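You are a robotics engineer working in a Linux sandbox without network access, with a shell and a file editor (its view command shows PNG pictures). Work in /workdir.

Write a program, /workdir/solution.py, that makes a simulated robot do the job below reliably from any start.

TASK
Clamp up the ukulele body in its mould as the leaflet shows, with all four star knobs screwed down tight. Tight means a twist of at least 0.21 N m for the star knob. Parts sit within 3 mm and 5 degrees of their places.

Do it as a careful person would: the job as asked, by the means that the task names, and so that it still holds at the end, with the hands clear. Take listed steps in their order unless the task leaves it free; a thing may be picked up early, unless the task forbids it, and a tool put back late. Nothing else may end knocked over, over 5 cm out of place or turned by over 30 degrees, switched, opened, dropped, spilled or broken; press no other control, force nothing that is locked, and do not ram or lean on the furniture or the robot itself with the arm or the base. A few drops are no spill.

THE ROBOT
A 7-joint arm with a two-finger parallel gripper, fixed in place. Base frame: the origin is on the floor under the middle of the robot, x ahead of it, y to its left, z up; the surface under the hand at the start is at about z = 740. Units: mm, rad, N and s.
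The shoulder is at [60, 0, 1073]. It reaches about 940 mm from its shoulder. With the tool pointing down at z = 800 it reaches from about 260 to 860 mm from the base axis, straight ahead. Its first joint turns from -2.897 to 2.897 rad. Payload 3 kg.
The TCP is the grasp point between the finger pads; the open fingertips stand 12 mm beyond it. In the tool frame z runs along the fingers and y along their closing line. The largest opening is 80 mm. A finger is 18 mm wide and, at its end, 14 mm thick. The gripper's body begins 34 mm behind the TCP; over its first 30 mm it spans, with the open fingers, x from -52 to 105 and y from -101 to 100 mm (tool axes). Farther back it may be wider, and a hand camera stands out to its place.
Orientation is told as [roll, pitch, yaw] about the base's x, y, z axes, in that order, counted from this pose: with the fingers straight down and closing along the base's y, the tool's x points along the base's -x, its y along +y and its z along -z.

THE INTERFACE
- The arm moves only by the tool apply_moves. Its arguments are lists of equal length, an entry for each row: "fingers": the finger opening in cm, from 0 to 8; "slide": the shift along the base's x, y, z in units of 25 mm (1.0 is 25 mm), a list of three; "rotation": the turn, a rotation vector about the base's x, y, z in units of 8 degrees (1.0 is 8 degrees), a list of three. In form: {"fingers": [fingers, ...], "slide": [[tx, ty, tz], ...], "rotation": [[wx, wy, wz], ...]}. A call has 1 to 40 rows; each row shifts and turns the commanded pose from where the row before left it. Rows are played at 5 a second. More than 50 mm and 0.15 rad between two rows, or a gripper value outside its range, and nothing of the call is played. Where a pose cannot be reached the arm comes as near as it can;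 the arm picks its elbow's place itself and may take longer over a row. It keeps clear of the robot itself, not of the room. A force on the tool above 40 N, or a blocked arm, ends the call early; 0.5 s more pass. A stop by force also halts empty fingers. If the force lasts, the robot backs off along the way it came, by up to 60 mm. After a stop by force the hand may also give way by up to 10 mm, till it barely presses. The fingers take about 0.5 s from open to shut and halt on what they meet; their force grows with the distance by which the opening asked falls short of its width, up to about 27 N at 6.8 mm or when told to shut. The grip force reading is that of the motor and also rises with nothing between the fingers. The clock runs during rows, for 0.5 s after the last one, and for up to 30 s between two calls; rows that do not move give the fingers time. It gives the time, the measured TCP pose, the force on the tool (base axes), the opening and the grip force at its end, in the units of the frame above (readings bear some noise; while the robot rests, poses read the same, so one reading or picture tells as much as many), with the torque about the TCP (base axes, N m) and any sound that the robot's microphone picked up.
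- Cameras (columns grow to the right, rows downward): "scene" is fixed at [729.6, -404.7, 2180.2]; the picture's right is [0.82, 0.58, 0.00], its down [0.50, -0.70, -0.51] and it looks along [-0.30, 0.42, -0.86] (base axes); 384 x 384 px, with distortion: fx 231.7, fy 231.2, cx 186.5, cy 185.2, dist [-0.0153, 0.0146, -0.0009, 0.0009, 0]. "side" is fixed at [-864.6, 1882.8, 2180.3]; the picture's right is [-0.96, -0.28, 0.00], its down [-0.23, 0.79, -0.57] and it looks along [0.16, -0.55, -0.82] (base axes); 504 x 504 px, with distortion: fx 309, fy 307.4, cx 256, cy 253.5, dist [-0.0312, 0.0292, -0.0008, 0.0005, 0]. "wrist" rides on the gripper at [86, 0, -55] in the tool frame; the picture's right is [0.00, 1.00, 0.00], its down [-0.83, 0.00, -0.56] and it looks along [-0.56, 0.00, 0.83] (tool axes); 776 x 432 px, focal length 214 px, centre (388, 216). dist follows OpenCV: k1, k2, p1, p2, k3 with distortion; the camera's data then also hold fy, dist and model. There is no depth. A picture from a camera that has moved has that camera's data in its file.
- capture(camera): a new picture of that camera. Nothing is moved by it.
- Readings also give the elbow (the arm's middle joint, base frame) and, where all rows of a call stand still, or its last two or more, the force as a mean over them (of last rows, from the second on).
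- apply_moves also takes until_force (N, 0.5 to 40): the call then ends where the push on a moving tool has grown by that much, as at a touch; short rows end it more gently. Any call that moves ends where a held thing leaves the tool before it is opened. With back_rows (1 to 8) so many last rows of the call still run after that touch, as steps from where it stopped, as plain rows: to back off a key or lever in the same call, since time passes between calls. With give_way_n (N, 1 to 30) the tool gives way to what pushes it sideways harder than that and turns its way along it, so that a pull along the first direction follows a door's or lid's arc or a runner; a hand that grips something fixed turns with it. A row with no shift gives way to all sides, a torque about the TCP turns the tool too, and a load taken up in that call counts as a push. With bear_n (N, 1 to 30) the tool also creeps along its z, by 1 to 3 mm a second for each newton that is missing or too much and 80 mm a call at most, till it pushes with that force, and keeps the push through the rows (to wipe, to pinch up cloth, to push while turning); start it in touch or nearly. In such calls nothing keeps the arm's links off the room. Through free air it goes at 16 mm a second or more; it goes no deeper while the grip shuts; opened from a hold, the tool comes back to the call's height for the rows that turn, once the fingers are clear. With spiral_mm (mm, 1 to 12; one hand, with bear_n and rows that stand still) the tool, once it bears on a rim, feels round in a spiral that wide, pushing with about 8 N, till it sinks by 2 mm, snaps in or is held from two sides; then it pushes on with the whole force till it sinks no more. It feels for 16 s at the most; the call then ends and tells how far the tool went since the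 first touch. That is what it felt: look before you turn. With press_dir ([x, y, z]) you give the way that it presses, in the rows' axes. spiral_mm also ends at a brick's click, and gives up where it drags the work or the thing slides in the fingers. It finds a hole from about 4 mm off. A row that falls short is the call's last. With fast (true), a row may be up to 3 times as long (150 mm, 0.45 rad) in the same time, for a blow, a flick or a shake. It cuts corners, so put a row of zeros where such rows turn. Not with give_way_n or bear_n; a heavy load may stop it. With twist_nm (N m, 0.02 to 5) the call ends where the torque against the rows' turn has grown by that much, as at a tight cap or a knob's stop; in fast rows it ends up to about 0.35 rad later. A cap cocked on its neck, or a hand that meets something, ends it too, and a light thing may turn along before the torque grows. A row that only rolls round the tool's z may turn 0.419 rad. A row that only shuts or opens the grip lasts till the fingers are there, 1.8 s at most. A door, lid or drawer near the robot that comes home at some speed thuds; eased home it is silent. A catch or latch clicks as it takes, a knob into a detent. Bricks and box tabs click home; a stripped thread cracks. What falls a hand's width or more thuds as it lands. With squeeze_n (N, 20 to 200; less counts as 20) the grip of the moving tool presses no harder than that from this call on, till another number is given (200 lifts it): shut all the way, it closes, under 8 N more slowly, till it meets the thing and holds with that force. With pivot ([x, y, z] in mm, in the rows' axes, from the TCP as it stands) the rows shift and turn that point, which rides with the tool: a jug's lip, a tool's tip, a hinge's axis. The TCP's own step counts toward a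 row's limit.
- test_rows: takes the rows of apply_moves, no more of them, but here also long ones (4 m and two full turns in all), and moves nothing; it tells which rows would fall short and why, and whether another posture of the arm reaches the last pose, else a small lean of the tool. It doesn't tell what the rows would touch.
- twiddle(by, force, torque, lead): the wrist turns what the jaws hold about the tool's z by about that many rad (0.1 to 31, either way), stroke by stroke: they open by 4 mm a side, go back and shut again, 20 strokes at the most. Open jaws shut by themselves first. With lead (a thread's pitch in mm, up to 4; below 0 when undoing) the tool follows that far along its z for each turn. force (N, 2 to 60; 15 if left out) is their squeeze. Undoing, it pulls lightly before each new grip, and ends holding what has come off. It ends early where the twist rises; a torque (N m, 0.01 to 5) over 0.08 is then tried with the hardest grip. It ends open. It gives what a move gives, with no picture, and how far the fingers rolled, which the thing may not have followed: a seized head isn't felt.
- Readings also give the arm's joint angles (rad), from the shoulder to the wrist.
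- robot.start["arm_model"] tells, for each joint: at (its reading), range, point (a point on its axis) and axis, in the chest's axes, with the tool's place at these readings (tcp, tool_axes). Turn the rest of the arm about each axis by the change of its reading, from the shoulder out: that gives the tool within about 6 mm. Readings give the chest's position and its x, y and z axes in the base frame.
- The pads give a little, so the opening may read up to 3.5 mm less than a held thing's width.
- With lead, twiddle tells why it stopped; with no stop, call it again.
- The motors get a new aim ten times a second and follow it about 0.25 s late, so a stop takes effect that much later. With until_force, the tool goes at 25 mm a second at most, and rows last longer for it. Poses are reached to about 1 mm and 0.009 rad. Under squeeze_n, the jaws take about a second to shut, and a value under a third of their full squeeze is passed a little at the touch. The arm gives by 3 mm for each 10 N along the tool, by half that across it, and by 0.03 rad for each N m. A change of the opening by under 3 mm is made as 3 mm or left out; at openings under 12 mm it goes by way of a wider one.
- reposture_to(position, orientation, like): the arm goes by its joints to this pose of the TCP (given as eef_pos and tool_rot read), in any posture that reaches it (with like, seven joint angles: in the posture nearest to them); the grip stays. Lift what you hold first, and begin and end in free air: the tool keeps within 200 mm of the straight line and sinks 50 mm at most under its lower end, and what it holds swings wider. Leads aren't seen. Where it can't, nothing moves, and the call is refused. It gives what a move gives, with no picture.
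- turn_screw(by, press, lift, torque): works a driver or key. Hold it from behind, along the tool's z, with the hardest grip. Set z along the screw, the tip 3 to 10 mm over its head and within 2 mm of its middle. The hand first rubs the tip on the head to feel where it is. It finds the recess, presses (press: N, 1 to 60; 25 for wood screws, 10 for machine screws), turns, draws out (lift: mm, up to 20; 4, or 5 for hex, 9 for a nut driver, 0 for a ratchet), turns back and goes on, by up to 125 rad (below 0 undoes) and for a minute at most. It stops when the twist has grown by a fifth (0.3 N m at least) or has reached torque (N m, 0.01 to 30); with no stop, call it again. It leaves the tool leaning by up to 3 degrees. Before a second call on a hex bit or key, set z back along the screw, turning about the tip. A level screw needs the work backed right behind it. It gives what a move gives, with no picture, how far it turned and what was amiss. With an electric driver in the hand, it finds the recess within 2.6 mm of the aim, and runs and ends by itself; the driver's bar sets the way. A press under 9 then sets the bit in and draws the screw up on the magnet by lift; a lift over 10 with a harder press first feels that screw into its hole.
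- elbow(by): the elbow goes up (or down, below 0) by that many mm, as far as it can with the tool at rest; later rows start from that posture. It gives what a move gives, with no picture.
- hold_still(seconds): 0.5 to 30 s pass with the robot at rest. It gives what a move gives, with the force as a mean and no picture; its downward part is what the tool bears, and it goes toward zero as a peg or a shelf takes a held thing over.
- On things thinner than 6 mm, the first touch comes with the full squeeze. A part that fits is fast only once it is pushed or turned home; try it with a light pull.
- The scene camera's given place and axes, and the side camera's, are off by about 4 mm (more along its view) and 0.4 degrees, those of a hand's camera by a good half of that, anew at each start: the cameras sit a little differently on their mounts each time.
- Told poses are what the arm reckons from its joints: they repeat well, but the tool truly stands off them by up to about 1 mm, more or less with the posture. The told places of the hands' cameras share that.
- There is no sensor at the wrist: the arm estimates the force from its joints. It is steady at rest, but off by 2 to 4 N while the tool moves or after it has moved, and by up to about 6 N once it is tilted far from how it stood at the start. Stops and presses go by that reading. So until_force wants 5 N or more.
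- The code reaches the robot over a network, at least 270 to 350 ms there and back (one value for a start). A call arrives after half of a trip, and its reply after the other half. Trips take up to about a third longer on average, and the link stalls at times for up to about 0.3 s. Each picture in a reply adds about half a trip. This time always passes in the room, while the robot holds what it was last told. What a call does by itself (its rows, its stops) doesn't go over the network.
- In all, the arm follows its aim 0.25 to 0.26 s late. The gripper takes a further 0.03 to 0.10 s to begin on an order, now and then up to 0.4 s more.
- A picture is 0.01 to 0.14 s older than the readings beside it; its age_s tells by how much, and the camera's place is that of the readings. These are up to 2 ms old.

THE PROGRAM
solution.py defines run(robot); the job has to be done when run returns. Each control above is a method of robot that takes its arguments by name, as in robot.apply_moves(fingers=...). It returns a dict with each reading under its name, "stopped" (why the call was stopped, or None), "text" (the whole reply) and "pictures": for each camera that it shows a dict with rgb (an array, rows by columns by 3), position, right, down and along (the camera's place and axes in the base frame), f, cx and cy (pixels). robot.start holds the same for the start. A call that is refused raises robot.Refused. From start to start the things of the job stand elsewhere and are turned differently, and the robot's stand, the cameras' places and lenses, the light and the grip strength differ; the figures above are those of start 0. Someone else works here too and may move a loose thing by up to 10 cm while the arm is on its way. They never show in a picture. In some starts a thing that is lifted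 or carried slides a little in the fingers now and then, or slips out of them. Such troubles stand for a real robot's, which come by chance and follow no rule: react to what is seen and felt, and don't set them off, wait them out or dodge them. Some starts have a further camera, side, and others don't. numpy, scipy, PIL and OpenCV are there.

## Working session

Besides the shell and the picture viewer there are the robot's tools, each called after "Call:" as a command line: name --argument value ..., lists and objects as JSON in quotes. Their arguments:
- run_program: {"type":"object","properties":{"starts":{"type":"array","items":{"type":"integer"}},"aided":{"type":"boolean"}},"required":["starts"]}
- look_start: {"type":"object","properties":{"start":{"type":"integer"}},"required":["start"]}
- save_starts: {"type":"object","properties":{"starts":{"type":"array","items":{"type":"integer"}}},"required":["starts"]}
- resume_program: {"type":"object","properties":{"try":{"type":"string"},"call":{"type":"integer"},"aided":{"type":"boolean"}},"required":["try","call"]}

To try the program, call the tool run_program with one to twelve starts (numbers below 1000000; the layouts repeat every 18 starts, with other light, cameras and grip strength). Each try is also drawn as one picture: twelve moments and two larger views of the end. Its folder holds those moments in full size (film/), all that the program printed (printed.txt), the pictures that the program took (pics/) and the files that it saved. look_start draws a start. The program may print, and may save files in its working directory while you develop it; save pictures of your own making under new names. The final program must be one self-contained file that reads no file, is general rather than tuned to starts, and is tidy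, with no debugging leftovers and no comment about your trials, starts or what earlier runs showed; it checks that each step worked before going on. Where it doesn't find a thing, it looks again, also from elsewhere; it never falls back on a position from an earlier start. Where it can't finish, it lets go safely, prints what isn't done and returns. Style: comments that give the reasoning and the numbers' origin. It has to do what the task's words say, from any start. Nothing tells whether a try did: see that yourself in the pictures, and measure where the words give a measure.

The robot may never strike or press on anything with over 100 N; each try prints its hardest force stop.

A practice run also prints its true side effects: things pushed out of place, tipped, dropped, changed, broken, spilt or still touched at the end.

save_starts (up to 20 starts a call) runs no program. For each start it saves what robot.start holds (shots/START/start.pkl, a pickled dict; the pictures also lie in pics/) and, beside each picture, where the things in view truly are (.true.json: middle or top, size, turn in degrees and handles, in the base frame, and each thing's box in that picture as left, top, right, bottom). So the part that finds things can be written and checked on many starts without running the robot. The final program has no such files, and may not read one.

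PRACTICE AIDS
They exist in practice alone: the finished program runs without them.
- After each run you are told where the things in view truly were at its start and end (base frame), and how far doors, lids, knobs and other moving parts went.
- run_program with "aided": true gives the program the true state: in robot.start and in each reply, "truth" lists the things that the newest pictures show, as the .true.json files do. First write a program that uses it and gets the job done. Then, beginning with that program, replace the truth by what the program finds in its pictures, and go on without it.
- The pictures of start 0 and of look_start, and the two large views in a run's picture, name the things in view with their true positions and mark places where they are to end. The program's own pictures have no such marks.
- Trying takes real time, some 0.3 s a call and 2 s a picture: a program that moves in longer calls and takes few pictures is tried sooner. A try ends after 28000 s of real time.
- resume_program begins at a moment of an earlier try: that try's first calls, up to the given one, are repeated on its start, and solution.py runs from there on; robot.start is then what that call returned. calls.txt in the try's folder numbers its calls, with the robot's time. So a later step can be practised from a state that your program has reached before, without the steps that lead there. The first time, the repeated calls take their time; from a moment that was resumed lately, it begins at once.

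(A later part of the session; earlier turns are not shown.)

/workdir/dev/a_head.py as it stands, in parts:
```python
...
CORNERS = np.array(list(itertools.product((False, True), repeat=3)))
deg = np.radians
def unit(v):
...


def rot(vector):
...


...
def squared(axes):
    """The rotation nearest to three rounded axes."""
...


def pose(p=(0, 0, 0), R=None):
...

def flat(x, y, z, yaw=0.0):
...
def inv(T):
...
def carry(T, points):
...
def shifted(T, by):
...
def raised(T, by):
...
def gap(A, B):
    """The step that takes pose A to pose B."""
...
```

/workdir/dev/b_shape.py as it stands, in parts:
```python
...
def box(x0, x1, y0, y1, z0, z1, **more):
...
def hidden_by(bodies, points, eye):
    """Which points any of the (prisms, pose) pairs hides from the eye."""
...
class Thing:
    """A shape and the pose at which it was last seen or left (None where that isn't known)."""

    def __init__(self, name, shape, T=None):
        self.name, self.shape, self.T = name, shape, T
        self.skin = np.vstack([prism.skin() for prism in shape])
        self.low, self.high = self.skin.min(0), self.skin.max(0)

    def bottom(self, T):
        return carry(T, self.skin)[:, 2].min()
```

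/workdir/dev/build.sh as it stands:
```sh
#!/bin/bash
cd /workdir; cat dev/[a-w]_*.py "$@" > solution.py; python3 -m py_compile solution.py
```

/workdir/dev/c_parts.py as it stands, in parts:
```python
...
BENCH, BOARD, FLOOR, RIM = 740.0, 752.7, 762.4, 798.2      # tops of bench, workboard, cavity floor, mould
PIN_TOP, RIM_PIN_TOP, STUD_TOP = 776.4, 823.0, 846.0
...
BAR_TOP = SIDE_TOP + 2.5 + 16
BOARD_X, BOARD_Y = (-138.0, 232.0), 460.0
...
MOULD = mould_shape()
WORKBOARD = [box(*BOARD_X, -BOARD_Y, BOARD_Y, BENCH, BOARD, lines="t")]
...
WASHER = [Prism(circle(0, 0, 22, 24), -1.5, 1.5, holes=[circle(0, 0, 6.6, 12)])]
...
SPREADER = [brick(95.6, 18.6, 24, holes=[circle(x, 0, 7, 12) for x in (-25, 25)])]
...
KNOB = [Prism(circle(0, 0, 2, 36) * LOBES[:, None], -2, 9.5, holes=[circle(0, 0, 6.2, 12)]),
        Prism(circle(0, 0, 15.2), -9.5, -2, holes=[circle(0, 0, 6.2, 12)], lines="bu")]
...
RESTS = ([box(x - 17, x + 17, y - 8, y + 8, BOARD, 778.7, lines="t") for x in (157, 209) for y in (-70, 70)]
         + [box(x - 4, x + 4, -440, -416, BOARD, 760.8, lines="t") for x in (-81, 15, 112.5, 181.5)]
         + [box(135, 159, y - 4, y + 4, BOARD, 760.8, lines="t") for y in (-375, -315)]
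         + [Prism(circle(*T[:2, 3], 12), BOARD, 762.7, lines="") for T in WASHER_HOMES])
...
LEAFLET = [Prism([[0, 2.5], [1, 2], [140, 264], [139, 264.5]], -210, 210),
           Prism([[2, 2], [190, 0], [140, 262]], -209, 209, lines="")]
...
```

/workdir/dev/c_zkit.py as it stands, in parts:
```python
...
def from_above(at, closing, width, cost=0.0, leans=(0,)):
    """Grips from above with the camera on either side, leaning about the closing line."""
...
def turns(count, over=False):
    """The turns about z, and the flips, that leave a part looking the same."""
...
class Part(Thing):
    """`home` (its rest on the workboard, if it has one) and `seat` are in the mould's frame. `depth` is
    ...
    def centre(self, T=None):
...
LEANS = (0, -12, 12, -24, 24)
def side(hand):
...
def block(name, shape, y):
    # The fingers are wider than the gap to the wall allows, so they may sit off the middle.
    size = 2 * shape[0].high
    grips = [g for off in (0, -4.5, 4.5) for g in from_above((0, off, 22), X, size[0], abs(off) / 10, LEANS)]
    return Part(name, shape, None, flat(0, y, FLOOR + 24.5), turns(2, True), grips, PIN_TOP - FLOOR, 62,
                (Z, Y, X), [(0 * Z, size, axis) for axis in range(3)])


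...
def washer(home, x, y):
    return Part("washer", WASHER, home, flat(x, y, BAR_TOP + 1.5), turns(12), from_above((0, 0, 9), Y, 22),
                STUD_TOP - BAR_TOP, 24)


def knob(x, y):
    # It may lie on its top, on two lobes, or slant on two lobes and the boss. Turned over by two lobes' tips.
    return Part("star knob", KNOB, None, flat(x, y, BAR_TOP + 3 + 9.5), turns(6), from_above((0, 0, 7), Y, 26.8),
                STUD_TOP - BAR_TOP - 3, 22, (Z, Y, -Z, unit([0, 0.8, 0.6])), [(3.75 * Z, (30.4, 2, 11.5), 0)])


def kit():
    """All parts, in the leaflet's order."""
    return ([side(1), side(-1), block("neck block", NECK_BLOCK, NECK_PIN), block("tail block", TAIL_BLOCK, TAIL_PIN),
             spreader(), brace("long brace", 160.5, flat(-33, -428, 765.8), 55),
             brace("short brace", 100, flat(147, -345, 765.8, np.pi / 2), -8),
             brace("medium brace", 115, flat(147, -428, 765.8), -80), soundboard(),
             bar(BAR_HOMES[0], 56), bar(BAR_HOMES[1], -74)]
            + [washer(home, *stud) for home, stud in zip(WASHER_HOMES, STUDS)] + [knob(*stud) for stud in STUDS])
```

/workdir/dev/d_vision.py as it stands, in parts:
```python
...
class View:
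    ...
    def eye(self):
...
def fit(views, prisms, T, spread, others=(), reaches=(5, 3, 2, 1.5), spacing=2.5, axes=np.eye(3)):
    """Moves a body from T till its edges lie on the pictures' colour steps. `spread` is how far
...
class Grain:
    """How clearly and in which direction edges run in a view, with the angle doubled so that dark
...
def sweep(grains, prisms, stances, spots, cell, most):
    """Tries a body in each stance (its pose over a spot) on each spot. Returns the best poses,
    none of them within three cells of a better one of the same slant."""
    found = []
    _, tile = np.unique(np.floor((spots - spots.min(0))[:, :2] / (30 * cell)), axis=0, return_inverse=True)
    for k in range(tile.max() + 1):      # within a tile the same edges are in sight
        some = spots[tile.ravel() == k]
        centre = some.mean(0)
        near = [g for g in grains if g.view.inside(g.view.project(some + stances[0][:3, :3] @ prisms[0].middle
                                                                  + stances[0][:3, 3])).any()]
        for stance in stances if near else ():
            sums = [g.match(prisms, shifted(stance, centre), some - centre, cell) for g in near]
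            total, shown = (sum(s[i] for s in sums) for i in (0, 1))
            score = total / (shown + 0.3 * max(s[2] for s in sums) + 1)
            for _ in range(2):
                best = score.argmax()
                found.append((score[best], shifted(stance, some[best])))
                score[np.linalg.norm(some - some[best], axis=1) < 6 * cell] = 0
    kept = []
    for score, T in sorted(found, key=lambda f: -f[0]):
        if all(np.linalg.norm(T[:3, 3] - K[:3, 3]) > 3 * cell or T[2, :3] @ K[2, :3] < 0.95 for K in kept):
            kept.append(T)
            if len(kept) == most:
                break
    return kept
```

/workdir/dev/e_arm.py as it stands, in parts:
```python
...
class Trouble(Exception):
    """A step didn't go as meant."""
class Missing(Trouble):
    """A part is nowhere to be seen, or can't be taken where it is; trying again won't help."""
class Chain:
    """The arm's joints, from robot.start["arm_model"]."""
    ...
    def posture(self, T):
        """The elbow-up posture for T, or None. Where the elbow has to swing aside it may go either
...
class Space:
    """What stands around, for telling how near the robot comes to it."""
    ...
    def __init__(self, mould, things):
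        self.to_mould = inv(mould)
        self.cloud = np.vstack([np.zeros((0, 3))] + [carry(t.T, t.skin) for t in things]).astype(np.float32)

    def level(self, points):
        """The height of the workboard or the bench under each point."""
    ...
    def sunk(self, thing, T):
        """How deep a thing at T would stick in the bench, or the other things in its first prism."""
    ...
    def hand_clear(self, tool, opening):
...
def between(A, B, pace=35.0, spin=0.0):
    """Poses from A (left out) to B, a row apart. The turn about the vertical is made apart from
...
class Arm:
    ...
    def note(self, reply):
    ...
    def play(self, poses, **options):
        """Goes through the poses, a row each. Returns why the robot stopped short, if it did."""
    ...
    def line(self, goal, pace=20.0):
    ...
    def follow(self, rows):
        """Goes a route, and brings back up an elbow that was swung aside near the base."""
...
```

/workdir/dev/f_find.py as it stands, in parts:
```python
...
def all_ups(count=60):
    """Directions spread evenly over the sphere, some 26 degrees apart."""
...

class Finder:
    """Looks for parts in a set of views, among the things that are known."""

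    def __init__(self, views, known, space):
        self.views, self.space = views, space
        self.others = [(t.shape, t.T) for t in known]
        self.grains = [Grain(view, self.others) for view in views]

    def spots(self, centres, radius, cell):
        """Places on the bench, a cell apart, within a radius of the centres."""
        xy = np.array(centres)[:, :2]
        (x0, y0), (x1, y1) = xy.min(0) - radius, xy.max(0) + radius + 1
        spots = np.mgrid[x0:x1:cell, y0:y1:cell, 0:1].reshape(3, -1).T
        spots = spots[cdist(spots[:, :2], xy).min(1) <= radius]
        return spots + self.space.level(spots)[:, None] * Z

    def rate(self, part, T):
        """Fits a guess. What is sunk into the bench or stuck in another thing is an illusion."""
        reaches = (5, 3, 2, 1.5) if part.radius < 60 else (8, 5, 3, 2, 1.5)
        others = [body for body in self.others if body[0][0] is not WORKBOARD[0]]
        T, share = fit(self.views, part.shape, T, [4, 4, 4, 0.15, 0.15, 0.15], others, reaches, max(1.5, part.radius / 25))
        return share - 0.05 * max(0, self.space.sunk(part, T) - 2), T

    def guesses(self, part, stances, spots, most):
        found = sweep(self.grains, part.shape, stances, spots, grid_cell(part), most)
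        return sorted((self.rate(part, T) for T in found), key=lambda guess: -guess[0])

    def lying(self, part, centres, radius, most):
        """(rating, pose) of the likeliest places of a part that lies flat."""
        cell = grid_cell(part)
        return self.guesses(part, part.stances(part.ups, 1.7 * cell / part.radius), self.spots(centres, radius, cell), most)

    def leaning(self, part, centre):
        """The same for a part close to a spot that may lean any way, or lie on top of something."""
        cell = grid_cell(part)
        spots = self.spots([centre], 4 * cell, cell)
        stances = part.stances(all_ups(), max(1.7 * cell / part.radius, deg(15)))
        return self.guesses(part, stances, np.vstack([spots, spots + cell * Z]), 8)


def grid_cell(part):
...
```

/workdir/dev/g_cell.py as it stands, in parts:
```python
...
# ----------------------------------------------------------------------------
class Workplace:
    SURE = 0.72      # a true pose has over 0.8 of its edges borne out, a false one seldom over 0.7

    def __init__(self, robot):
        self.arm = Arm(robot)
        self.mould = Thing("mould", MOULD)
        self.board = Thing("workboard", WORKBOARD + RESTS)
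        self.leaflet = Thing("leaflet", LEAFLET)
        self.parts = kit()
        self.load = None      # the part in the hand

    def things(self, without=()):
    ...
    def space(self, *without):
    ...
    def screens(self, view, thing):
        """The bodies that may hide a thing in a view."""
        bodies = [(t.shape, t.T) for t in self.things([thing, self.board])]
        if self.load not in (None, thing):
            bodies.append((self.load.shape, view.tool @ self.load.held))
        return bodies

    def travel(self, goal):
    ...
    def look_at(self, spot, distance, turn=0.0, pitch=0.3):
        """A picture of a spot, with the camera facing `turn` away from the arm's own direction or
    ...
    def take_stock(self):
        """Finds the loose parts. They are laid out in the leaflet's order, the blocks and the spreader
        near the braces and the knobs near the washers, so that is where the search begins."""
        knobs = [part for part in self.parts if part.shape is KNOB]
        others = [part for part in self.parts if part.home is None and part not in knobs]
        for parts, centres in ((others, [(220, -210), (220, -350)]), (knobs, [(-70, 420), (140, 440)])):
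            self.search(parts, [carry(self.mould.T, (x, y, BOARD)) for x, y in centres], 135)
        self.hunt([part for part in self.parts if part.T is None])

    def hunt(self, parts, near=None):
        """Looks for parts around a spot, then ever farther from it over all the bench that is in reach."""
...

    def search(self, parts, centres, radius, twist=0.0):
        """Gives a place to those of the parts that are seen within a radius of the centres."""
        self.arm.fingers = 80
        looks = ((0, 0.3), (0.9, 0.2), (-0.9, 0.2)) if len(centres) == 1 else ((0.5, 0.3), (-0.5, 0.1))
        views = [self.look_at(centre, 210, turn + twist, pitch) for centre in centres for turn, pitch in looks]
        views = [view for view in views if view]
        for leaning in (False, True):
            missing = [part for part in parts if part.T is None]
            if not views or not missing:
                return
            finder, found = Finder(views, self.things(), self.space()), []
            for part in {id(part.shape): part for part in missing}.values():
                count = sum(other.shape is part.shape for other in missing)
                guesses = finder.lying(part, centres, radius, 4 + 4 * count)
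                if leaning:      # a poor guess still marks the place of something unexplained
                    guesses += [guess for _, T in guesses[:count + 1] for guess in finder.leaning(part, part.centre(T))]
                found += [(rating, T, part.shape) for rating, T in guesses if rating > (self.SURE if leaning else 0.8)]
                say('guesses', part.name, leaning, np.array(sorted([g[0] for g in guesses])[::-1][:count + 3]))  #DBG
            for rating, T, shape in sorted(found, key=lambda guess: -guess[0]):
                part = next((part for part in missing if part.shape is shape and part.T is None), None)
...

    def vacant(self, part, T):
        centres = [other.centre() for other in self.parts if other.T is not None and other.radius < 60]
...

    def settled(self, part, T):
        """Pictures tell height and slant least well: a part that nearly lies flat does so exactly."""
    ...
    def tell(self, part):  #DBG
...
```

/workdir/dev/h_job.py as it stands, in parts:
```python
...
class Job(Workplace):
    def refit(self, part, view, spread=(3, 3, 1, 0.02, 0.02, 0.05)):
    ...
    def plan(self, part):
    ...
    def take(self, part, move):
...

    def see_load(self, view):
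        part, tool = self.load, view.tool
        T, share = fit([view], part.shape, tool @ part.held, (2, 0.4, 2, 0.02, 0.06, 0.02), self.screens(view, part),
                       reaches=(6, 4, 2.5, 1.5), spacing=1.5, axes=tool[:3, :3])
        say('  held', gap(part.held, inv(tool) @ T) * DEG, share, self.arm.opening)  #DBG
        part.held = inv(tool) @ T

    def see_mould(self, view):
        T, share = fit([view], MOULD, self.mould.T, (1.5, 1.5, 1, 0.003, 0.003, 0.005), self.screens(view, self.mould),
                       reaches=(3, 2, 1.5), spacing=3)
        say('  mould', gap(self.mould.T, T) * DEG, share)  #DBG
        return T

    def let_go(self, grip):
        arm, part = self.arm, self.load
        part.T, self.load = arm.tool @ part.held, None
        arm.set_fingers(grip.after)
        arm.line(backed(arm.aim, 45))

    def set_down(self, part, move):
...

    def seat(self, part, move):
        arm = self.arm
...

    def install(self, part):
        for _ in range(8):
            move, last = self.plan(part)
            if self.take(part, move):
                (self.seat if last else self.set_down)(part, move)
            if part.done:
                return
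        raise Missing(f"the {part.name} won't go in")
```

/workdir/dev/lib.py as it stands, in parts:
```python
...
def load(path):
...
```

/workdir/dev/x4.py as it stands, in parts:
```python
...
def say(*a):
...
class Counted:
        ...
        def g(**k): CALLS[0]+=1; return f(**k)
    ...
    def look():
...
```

```bash
cd /workdir; python3 - <<'EOF'
p='/workdir/dev/f_find.py'; s=open(p).read()
s=s[:s.index('class Finder:')]+'''class Finder:
    """Looks for parts in a set of views, among the things that are known."""

    def __init__(self, views, known, space):
        self.views, self.space = views, space
        self.others = [(thing.screen, thing.T) for thing in known]
        self.grains = [Grain(view, [(thing.shape, thing.T) for thing in known]) for view in views]

    def spots(self, centres, radius, cell):
        """Places on the bench, a cell apart, within a radius of the centres."""
        xy = np.array(centres)[:, :2]
        (x0, y0), (x1, y1) = xy.min(0) - radius, xy.max(0) + radius + 1
        spots = np.mgrid[x0:x1:cell, y0:y1:cell, 0:1].reshape(3, -1).T
        spots = spots[cdist(spots[:, :2], xy).min(1) <= radius]
        return spots + self.space.level(spots)[:, None] * Z

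    def places(self, part, centres, radius, most):
        """The likeliest places of a part, by a coarse sweep. Even a part that leans is met roughly."""
        cell = np.clip(part.radius / 8, 4, 6.5)
        spots = self.spots(centres, radius, cell)
        # Behind the leaflet its own pictures would be mistaken for parts.
        in_sight = sum(~hidden_by(self.others, spots + 15 * Z, view.eye) for view in self.views)
        spots, places = spots[2 * in_sight >= len(self.views)], []
        for T in sweep(self.grains, part.shape, part.stances(part.ups, 1.7 * cell / part.radius), spots, cell, 8 * most):
            if all(np.linalg.norm(part.centre(T) - place) > 20 for place in places):
                places.append(part.centre(T))
        return places[:most]

    def poses(self, part, place, leaning):
        """(rating, pose) of a part near a place: lying flat, or leaning any way and perhaps on top of something."""
        cell = np.clip(part.radius / 20, 2.5, 5) * (1.4 if leaning else 1)
        spots, step = self.spots([place], 5 * cell, cell), 1.7 * cell / part.radius
        if leaning:
            spots, stances = np.vstack([spots, spots + cell * Z]), part.stances(all_ups(), max(step, deg(15)))
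        else:
            stances = part.stances(part.ups, step)
        return [self.rate(part, T) for T in sweep(self.grains, part.shape, stances, spots, cell, 8 if leaning else 4)]

    def rate(self, part, T):
        """Fits a guess. What is sunk into the bench or stuck in another thing is an illusion."""
        T, share = fit(self.views, part.shape, T, [4, 4, 4, 0.15, 0.15, 0.15], self.others,
                       (5, 3, 2, 1.5) if part.radius < 45 else (8, 5, 3, 2, 1.5), max(1.5, part.radius / 25))
        return share - 0.05 * max(0, self.space.sunk(part, T) - 2), T


'''
open(p,'w').write(s)

p='/workdir/dev/b_shape.py'; s=open(p).read()
s=s.replace('''    """A shape and the pose at which it was last seen or left (None where that isn't known)."""

    def __init__(self, name, shape, T=None):
        self.name, self.shape, self.T = name, shape, T
''','''    """A shape and the pose at which it was last seen or left (None where that isn't known).
    `screen` is the shape with which it hides other things."""

    def __init__(self, name, shape, T=None, screen=None):
        self.name, self.shape, self.T, self.screen = name, shape, T, screen or shape
''')
open(p,'w').write(s)

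p='/workdir/dev/d_vision.py'; s=open(p).read()
s=s.replace("""    found = []
    _, tile =""","""    found = []
    if not len(spots):
        return []
    _, tile =""")
open(p,'w').write(s)

p='/workdir/dev/g_cell.py'; s=open(p).read()
s=s.replace('''        self.board = Thing("workboard", WORKBOARD + RESTS)
''','''        # As a screen it is a little lower, so that it doesn't hide the foot of what stands on it.
        self.board = Thing("workboard", WORKBOARD + RESTS, screen=[box(*BOARD_X, -BOARD_Y, BOARD_Y, BENCH, BOARD - 2)])
''')
s=s.replace("bodies = [(t.shape, t.T) for t in self.things([thing, self.board])]","bodies = [(t.screen, t.T) for t in self.things([thing])]")
old=s[s.index('    def search(self'):s.index('    def vacant(self')]
new='''    def finder(self, centres, distance, looks):
        self.arm.fingers = 80
        views = [self.look_at(centre, distance, turn, pitch) for centre in centres for turn, pitch in looks]
        return Finder([view for view in views if view], self.things(), self.space())

    def search(self, parts, centres, radius, twist=0.0):
        """Gives a place to those of the parts that are seen within a radius of the centres."""
        looks = ((twist, 0.3), (twist + 0.9, 0.2), (twist - 0.9, 0.2)) if len(centres) == 1 else ((0.5, 0.3), (-0.5, 0.1))
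        far = self.finder(centres, 210, looks)
        if not far.views:
            return
        self.assign(parts, [(*guess, part) for part, count in missing_kinds(parts)
                            for place in far.places(part, centres, radius, count + 2)
                            for guess in far.poses(part, place, False)], 0.8)
        # What is left unexplained is looked at from close by.
        tried = []
        while missing_kinds(parts) and len(tried) < len(parts) + 1:
            far = Finder(far.views, self.things(), self.space())
            places = [place for part, _ in missing_kinds(parts) for place in far.places(part, centres, radius, len(tried) + 1)
                      if all(np.linalg.norm(place - other) > 20 for other in tried)]
            if not places:
                return
            tried.append(places[0])
            say('closer look', carry(inv(self.mould.T), places[0]))  #DBG
            near = self.finder(places[:1], 150, ((twist + 0.7, 0.45), (twist - 0.7, 0.15)))
            for leaning in (False, True) if near.views else ():
                if self.assign(parts, [(*guess, part) for part, _ in missing_kinds(parts)
                                       for guess in near.poses(part, places[0], leaning)], self.SURE if leaning else 0.82):
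                    break

    def assign(self, parts, guesses, least):
        """Takes the guesses (rating, pose, a part of that kind) best first. Tells if any was taken."""
        say('guesses', [(g[2].name[:4], round(float(g[0]), 2)) for g in sorted(guesses, key=lambda guess: -guess[0])[:8]])  #DBG
        taken = False
        for rating, T, kind in sorted(guesses, key=lambda guess: -guess[0]):
            part = next((part for part in parts if part.shape is kind.shape and part.T is None), None)
            if part and rating > least and self.vacant(part, T):
                part.T, taken = self.settled(part, T), True
                say('found', part.name, rating, self.tell(part))  #DBG
        return taken

'''
s=s.replace(old,new)
s=s.replace('''class Workplace:''','''def missing_kinds(parts):
    """One part of each shape that has no known place, with the number of them."""
    missing = [part for part in parts if part.T is None]
    return [(part, sum(other.shape is part.shape for other in missing))
            for part in {id(part.shape): part for part in missing}.values()]


class Workplace:''')
s=s.replace("(knobs, [(-70, 420), (140, 440)])","(knobs, [(-80, 410), (140, 420)])").replace("for x, y in centres], 135)","for x, y in centres], 150)")
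open(p,'w').write(s)

p='/workdir/dev/h_job.py'; s=open(p).read()
old=s[s.index('    def see_load(self'):s.index('    def see_mould(self')]
new='''    def see_load(self, view):
        """Measures how the part sits in the fingers. It can only slide along the pads and pivot on them."""
        part, tool = self.load, view.tool
        others = self.screens(view, part)

        def rated(T):
            return fit([view], part.shape, T, (2, 0.4, 2, 0.03, 0.06, 0.03), others, (6, 4, 2.5, 1.5), 1.5, tool[:3, :3])

        T, share = rated(tool @ part.held)
        if share < 0.85:
            step = min(2 * 60 / part.radius, 5)
            stances = [pose(R=tool[:3, :3] @ rot(Y * deg(angle))) @ part.held for angle in np.arange(-30, 30.1, step)]
            spots = carry(tool, [(x, 0, z) for x in range(-8, 9, 2) for z in range(-6, 13, 2)])
            guesses = sweep([Grain(view, [])], part.shape, stances, spots, 2, 3)
            T, share = max([(T, share + 0.03)] + [rated(guess) for guess in guesses], key=lambda found: found[1])
        say('  held', carry(inv(tool) @ T @ inv(part.held), 0 * Z), gap(part.held, inv(tool) @ T)[3:] * 57.3, share, self.arm.opening)  #DBG
        part.held = inv(tool) @ T

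'''
s=s.replace(old,new)
old=s[s.index('    def seat(self'):s.index('    def install(self')]
new='''    def heights(self, part, seat):
        """How far the lowest and the highest corner of the held part are above their places."""
        corners = np.where(CORNERS, part.low, part.high)
        above = (carry(self.arm.tool @ part.held, corners) - carry(seat, corners))[:, 2]
        return above.min(), above.max()

    def feel_down(self, goal, top, bottom, sway):
        """Lowers the load while stroking to and fro in ever new directions, so that it passes over its
        hole or slot. Rows under 1 mm aren't played, and each is doubled for the arm to follow."""
        count = 16 if sway else 2
        rows = [shifted(goal, Z * z + sway * (k < count - 1) * rot(Z * k * deg(155)) @ X)
                for k, z in enumerate(np.linspace(top, bottom, count))]
        return self.arm.play([T for T in rows for _ in range(2)], until_force=8)

    def enter(self, part, seat):
        """Gets the part past the tops of its pins or the edge of its slot, which have no lead-in. A long
        part that catches at one end pivots in the fingers without any force to be felt: a picture tells."""
        arm = self.arm
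        for sway in (0, 1.0, 1.0, 1.5, 1.5, 2.0):
            goal = seat @ inv(part.held)
            arm.line(raised(goal, part.depth + 3), 8)
            stop = self.feel_down(goal, part.depth + 0.5, part.depth - 4, sway)
            self.see_load(arm.look())
            low, high = self.heights(part, seat)
            say('  enter', sway, stop and stop[:18], arm.force, 'heights', low - part.depth, high - part.depth, self.off(seat))  #DBG
            if high < part.depth - 1.8:
                return
            arm.line(raised(arm.aim, max(part.depth + 2 - low, 3)), 8)
        raise Trouble(f"the {part.name} doesn't go in")

    def off(self, seat):  #DBG
        return (np.kron(np.eye(2), self.mould.T[:3, :3].T) @ gap(seat, self.arm.tool @ self.load.held)) * DEG  #DBG

    def slide(self, goal):
        return self.arm.play(between(self.arm.aim, goal, 3), until_force=8)

    def seat(self, part, move):
        arm = self.arm
        nominal = inv(self.mould.T) @ move.end
        sides = self.parts[:2]
        aside = -24 * Y if part.shape is SPREADER else -3 * X if part is sides[1] else 0 * Y
        self.travel(raised(self.mould.T @ shifted(nominal, aside), part.over) @ inv(part.held))
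        view = arm.look()
        self.see_load(view)
        M = self.see_mould(view)
        seat = M @ shifted(nominal, -1.5 * X if part is sides[0] else 0.5 * X if part is sides[1] else 0 * X)
        if part.shape is SPREADER or part is sides[1]:
            height = 36 if part.shape is SPREADER else 41
            arm.line(raised(M @ shifted(nominal, aside), height) @ inv(part.held), 8)
            say('  slide', self.slide(raised(seat, height) @ inv(part.held)), arm.force)
        if part.shape is KNOB:
            goal = seat @ inv(part.held)
            arm.line(raised(goal, part.depth + 3), 8)
            stop = self.feel_down(goal, part.depth + 0.5, part.depth - 4, 0)
            self.see_load(arm.look())
            say('  knob on', stop, arm.force, self.off(seat), part.depth)
            for k in range(4):
                r = arm.robot.twiddle(by=25, force=20, torque=0.3, lead=1.0)
                arm.note(r); arm.aim = arm.tool; arm.fingers = arm.opening
                say(r['text'].replace('\\n', ' | ')[:900], self.off(seat), r['stopped'])
                if r['stopped']: break
        else:
            self.enter(part, seat)
            stop = self.slide(raised(seat, 2.5 if part.shape is WASHER else 0.5) @ inv(part.held))
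            say('  down', stop and stop[:18], arm.force, self.off(seat))
            if part is sides[0]:
                stop = self.slide(M @ shifted(nominal, 0.7 * X + 0.5 * Z) @ inv(part.held))
            self.see_load(arm.look())
            say('  seated', stop and stop[:18], arm.force, self.off(seat), self.heights(part, seat))
        self.let_go(move.grip)
        part.T = M @ nominal
        self.refit(part, arm.look(), (2, 2, 3, 0.05, 0.05, 0.03))
        say('==', part.name, gap(nominal, inv(M) @ part.T) * DEG)
        part.done = True

'''
s=s.replace(old,new)
old=s[s.index('    def install(self'):]
new='''    def install(self, part):
        for _ in range(10):
            try:
                if part.T is None:
                    self.hunt([part], self.lost_at)
                move, last = self.plan(part)
                if self.take(part, move):
                    (self.seat if last else self.set_down)(part, move)
            except Missing:
                raise
            except Trouble as trouble:
                say('TROUBLE', trouble, self.arm.opening, carry(inv(self.mould.T), self.arm.tool[:3, 3]), self.arm.reply['text'][-200:].replace('\\n', ' | '))
                if self.load and self.arm.opening > 1:
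                    raise
                if self.load:
                    self.lost_at = part.centre(self.arm.tool @ part.held) * [1, 1, 0] + BOARD * Z
                    self.load = part.T = None
            if part.done:
                return
        raise Missing(f"the {part.name} won't go in")


'''
s=s.replace(old,new)
open(p,'w').write(s)
EOF
dev/build.sh dev/x4.py
cat > dev/t19.py <<'EOF'
exec(open('/workdir/dev/lib.py').read())
import time
cv2.setNumThreads(1)
class W(Job):
    def __init__(s,i):
        D=pickle.load(open(f'/workdir/v/stock{i}.pkl','rb')); M=D['M']; s.mould=Thing('m',MOULD,M); s.board=Thing('b',WORKBOARD+RESTS,M); s.leaflet=Thing('l',LEAFLET,D['leaflet']); s.parts=kit(); s.load=None
        s.arm=type('A',(),{})(); s.arm.chain=Chain(pickle.load(open(f'/workdir/shots/{i}/start.pkl','rb')))
        for p,T in zip(s.parts,D['parts']): p.T=T
if __name__=='__main__':
  out=[]; say=lambda *a: out.append(a)
  for i in map(int,sys.argv[1:]):
    w=W(i); s=''
    for p in w.parts:
        if p.T is not None:
            t=time.time()
            try:
                m,last=w.plan(p); a=out[-1]
                if not last or m.cost>4.5: s+=f" {p.name[:6]}:{a[3]} c{m.cost:.1f} t{a[-1].round().astype(int)} {time.time()-t:.0f}s;"
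            except Missing: s+=f" {p.name[:6]}:NONE {time.time()-t:.0f}s;"
        p.T=w.mould.T@p.seat
    print(i,s,flush=True)
EOF
export OMP_NUM_THREADS=1 OPENBLAS_NUM_THREADS=1; time timeout 300 python3 dev/t19.py 6
```

```text
6  neck b:NONE 4s; medium:0 c5.3 t[0 0] 0s; star k:1 c4.3 t[18 18] 1s; star k:1 c5.4 t[19 18] 2s;
real	0m11.447s
user	0m11.307s
sys	0m0.107s
```

```bash
cd /workdir; cat > dev/t20.py <<'EOF'
__name__='x'; exec(open('/workdir/dev/t19.py').read())
w=W(6)
for p in w.parts[:2]: p.T=w.mould.T@p.seat
p=w.parts[2]; sp=w.space(p)
for g in p.grips[::5]:
    for tw in p.twins[:1]:
        T=w.mould.T@p.seat@tw@g.T; print(g.T[:3,3],g.T[:3,1],sp.hand_clear(T,g.after),[round(Space(w.mould.T,[t]).hand_clear(T,g.after),1) for t in [w.mould]+w.parts[:2]], 'take',sp.hand_clear(p.T@g.T,g.before), w.arm.chain.posture(p.T@g.T) is not None)
w=W(6)
for p in w.parts[:15]: p.T=w.mould.T@p.seat
for p in w.parts[15:]:
    sp=w.space(p); print(w.tell(p),[round(sp.hand_clear(p.T@tw@p.grips[0].T,p.grips[0].before),1) for tw in p.twins],[w.arm.chain.posture(p.T@tw@p.grips[0].T) is not None for tw in p.twins])
EOF
python3 dev/t20.py | sed 's/np.float64//g; s/np.float32//g'
```

```text
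[ 0.  0. 22.] [1. 0. 0.] 0.0 [(2.2), (0.7), (0.0)] take 16.121499260859583 True
[ 0.  0. 22.] [-1. -0. -0.] 0.0 [(2.2), (0.7), (0.0)] take 16.121499260859583 False
[ 0.  -4.5 22. ] [1. 0. 0.] 0.0 [(0.0), (0.0), (0.0)] take 16.121505050272233 True
[ 0.  -4.5 22. ] [-1. -0. -0.] 0.0 [(0.0), (0.0), (0.0)] take 16.121505050272233 False
[ 0.   4.5 22. ] [1. 0. 0.] 0.25741146411623816 [(0.3), (2.5), (2.5)] take 16.121505050272233 True
[ 0.   4.5 22. ] [-1. -0. -0.] 0.25741146411623816 [(0.3), (2.5), (2.5)] take 16.121505050272233 False
at [-14.3 474.7 749.5] up [-0. -0.  1.] x [ 0.62 -0.79 -0.  ] [(-8.2), (-8.2), (-8.2), (-8.2), (-8.2), (-8.2)] [True, True, True, True, True, False]
at [ 46.4 431.1 762.2] up [0. 0. 1.] x [ 0.87 -0.5   0.  ] [(4.5), (4.5), (4.5), (4.5), (4.5), (4.5)] [True, True, True, True, True, False]
at [-73.  476.5 749.5] up [-0.  0.  1.] x [ 0.91 -0.41 -0.  ] [(-8.2), (-8.2), (4.3), (-8.2), (-8.2), (4.3)] [True, True, True, True, True, False]
at [205.1 315.1 765.4] up [0.01 0.   1.  ] x [ 0.96 -0.29  0.01] [(7.5), (7.3), (7.3), (7.5), (7.3), (7.3)] [False, False, False, False, False, False]
```

```bash
cd /workdir; python3 - <<'EOF'
p='/workdir/dev/c_zkit.py'; s=open(p).read()
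s=s.replace('''    # The fingers are wider than the gap to the wall allows, so they may sit off the middle.
''','''    # The fingers sit off the middle, away from the wall, and high, to keep the hand's body above the studs.
''')
s=s.replace("for off in (0, -4.5, 4.5) for g in from_above((0, off, 22), X, size[0], abs(off) / 10, LEANS)","for off in (-4.5, 4.5) for g in from_above((0, off, 26.5), X, size[0], 0, LEANS)")
old=s[s.index('def knob(x, y)'):s.index('def kit()')]
new='''def knob(x, y):
    # Best held on two lobes a side. Beside the workboard's edge it may have to be held askew, or high up.
    grips = [g for spin, width, cost in ((90, 26.8, 0), (0, 30.4, 0.7), (15, 29.5, 1), (-15, 29.5, 1))
             for z, more in ((8, 0), (12.5, 0.7), (16.5, 2)) for g in from_above(z * Z, rot(Z * deg(spin)) @ X, width, cost + more)]
    # It may lie on its top, on two lobes, or slant on two lobes and the boss. It is turned over by two lobes' tips.
    return Part("star knob", KNOB, None, flat(x, y, BAR_TOP + 3 + 9.5), turns(6), grips,
                STUD_TOP - BAR_TOP - 3, 22, (Z, Y, -Z, unit([0, 0.8, 0.6])), [(3.75 * Z, (30.4, 2, 11.5), 0)])


'''
s=s.replace(old,new)
s=s.replace('''    return Part("washer", WASHER, home, flat(x, y, BAR_TOP + 1.5), turns(12), from_above((0, 0, 9), Y, 22),
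                STUD_TOP - BAR_TOP, 24)''','''    # The second grip is for a washer that has fallen flat on the bench.
    grips = from_above((0, 0, 9), Y, 22) + from_above((0, 0, 11.4), Y, 22, 2)
    return Part("washer", WASHER, home, flat(x, y, BAR_TOP + 1.5), turns(12), grips, STUD_TOP - BAR_TOP, 24)''')
open(p,'w').write(s)
p='/workdir/dev/h_job.py'; s=open(p).read()
old=s[s.index('        def rated(T):'):s.index("            spots = carry(tool, [(x, 0, z)")]
new='''        # A knob may also spin between the pads till it lies on its lobes.
        spins, axes = [0], tool[:3, :3]
        if part.shape is KNOB:
            spins, up = (0, 15, 30, 45), (tool @ part.held)[:3, 2]
            axes = squared(np.c_[np.cross(axes[:, 1], up), axes[:, 1], up])

        def rated(T):
            return fit([view], part.shape, T, (2, 0.4, 2, 0.03, 0.06, 0.03 if len(spins) == 1 else 0.3), others,
                       (6, 4, 2.5, 1.5), 1.5, axes)

        T, share = rated(tool @ part.held)
        if share < 0.85:
            stances = [pose(R=tool[:3, :3] @ rot(Y * deg(angle))) @ part.held @ flat(0, 0, 0, deg(spin))
                       for angle in np.arange(-30, 30.1, min(120 / part.radius, 5)) for spin in spins]
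'''
s=s.replace(old,new)
open(p,'w').write(s)
EOF
dev/build.sh dev/x4.py; python3 dev/t19.py 6
```

```text
6  tail b:0 c5.5 t[12 12] 1s; medium:0 c5.3 t[0 0] 0s; star k:1 c5.2 t[19 18] 4s;
```

Call:
run_program --starts '[6,15]'

```text
start 6: the program ran to its end; ended at 605 s after 325 calls; force stops 0; side effects: none; picture: runs/018_start6/film.png
truly, at the start (base frame, mm): bent side middle [671.0, 145.0, 778.0], turned -135.0 degrees; bent side middle [590.0, 226.0, 778.0], turned -135.0 degrees; neck block middle [716.0, 423.0, 778.0], turned 55.0 degrees; tail block middle [826.0, 341.0, 765.0], turned -140.0 degrees; waist spreader middle [773.0, 332.0, 765.0], turned 29.0 degrees; medium brace middle [837.0, 189.0, 766.0], turned -45.0 degrees; short brace middle [778.0, 247.0, 766.0], turned 45.0 degrees; long brace middle [709.0, 62.0, 766.0], turned -45.0 degrees; soundboard middle [263.0, 600.0, 768.0], turned 45.0 degrees; clamp bar middle [541.0, 499.0, 787.0], turned 45.0 degrees; clamp bar middle [578.0, 535.0, 787.0], turned 45.0 degrees; thick washer middle [119.0, 617.0, 764.0], turned -45.0 degrees; thick washer middle [168.0, 666.0, 764.0], turned -45.0 degrees; thick washer middle [218.0, 716.0, 764.0], turned -45.0 degrees; thick washer middle [267.0, 765.0, 764.0], turned -45.0 degrees; star knob middle [40.0, 674.0, 749.0], turned -159.0 degrees
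truly, at the end (base frame, mm): bent side middle [460.0, 417.0, 787.0], turned -45.0 degrees; bent side middle [400.0, 357.0, 787.0], turned -45.0 degrees; neck block middle [501.0, 317.0, 787.0], turned 135.0 degrees; tail block middle [356.0, 462.0, 787.0], turned -46.0 degrees; waist spreader middle [449.0, 369.0, 774.0], turned -45.0 degrees; medium brace middle [486.0, 331.0, 806.0], turned -45.0 degrees; short brace middle [435.0, 381.0, 806.0], turned -45.0 degrees; long brace middle [391.0, 426.0, 806.0], turned -45.0 degrees; soundboard middle [258.0, 611.0, 768.0], turned 40.0 degrees; clamp bar middle [541.0, 499.0, 787.0], turned 45.0 degrees; clamp bar middle [578.0, 535.0, 787.0], turned 45.0 degrees; thick washer middle [168.0, 666.0, 764.0], turned -45.0 degrees; thick washer middle [218.0, 716.0, 764.0], turned -45.0 degrees; thick washer middle [267.0, 765.0, 764.0], turned -45.0 degrees; star knob middle [40.0, 674.0, 749.0], turned -159.0 degrees; star knob middle [83.0, 714.0, 749.0], turned 53.0 degrees
Traceback (most recent call last):
  File "solution.py", line 1550, in run
    for p in w.parts: w.install(p)
                      ~~~~~~~~~^^^
  File "solution.py", line 1525, in install
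    raise Missing(f"the {part.name} won't go in")
<run_path>.Missing: the soundboard won't go in

start 15: the program ran to its end; ended at 1861 s after 540 calls; force stops 0; side effects: none; picture: runs/018_start15/film.png
truly, at the start (base frame, mm): bent side middle [636.0, 109.0, 778.0], turned -135.0 degrees; bent side middle [555.0, 190.0, 778.0], turned -135.0 degrees; neck block middle [770.0, 347.0, 765.0], turned -113.0 degrees; tail block middle [690.0, 378.0, 778.0], turned 98.0 degrees; waist spreader middle [804.0, 251.0, 765.0], turned -166.0 degrees; medium brace middle [801.0, 153.0, 766.0], turned -45.0 degrees; short brace middle [742.0, 212.0, 766.0], turned 45.0 degrees; long brace middle [674.0, 26.0, 766.0], turned -45.0 degrees; soundboard middle [228.0, 564.0, 768.0], turned 45.0 degrees; clamp bar middle [506.0, 463.0, 787.0], turned 45.0 degrees; clamp bar middle [542.0, 500.0, 787.0], turned 45.0 degrees; thick washer middle [83.0, 581.0, 764.0], turned -45.0 degrees; thick washer middle [133.0, 631.0, 764.0], turned -45.0 degrees; thick washer middle [182.0, 680.0, 764.0], turned -45.0 degrees; thick washer middle [232.0, 730.0, 764.0], turned -45.0 degrees; star knob middle [-2.0, 561.0, 762.0], turned -64.0 degrees
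truly, at the end (base frame, mm): bent side middle [425.0, 382.0, 787.0], turned -45.0 degrees; bent side middle [365.0, 322.0, 787.0], turned -45.0 degrees; neck block middle [466.0, 282.0, 787.0], turned -45.0 degrees; tail block middle [321.0, 426.0, 787.0], turned 134.0 degrees; waist spreader middle [414.0, 334.0, 774.0], turned 135.0 degrees; medium brace middle [452.0, 296.0, 806.0], turned -45.0 degrees; long brace middle [356.0, 391.0, 806.0], turned -45.0 degrees; soundboard middle [395.0, 352.0, 813.0], turned -45.0 degrees; clamp bar middle [356.0, 393.0, 826.0], turned -45.0 degrees; clamp bar middle [447.0, 301.0, 826.0], turned -45.0 degrees; thick washer middle [519.0, 373.0, 830.0], turned -137.0 degrees; thick washer middle [374.0, 228.0, 841.0], turned 26.0 degrees; star knob middle [520.0, 373.0, 841.0], turned 149.0 degrees; star knob middle [375.0, 227.0, 852.0], turned -95.0 degrees; body mould middle [395.0, 352.0, 800.0], turned -45.0 degrees; mould workboard middle [428.0, 385.0, 759.0], turned -45.0 degrees
```

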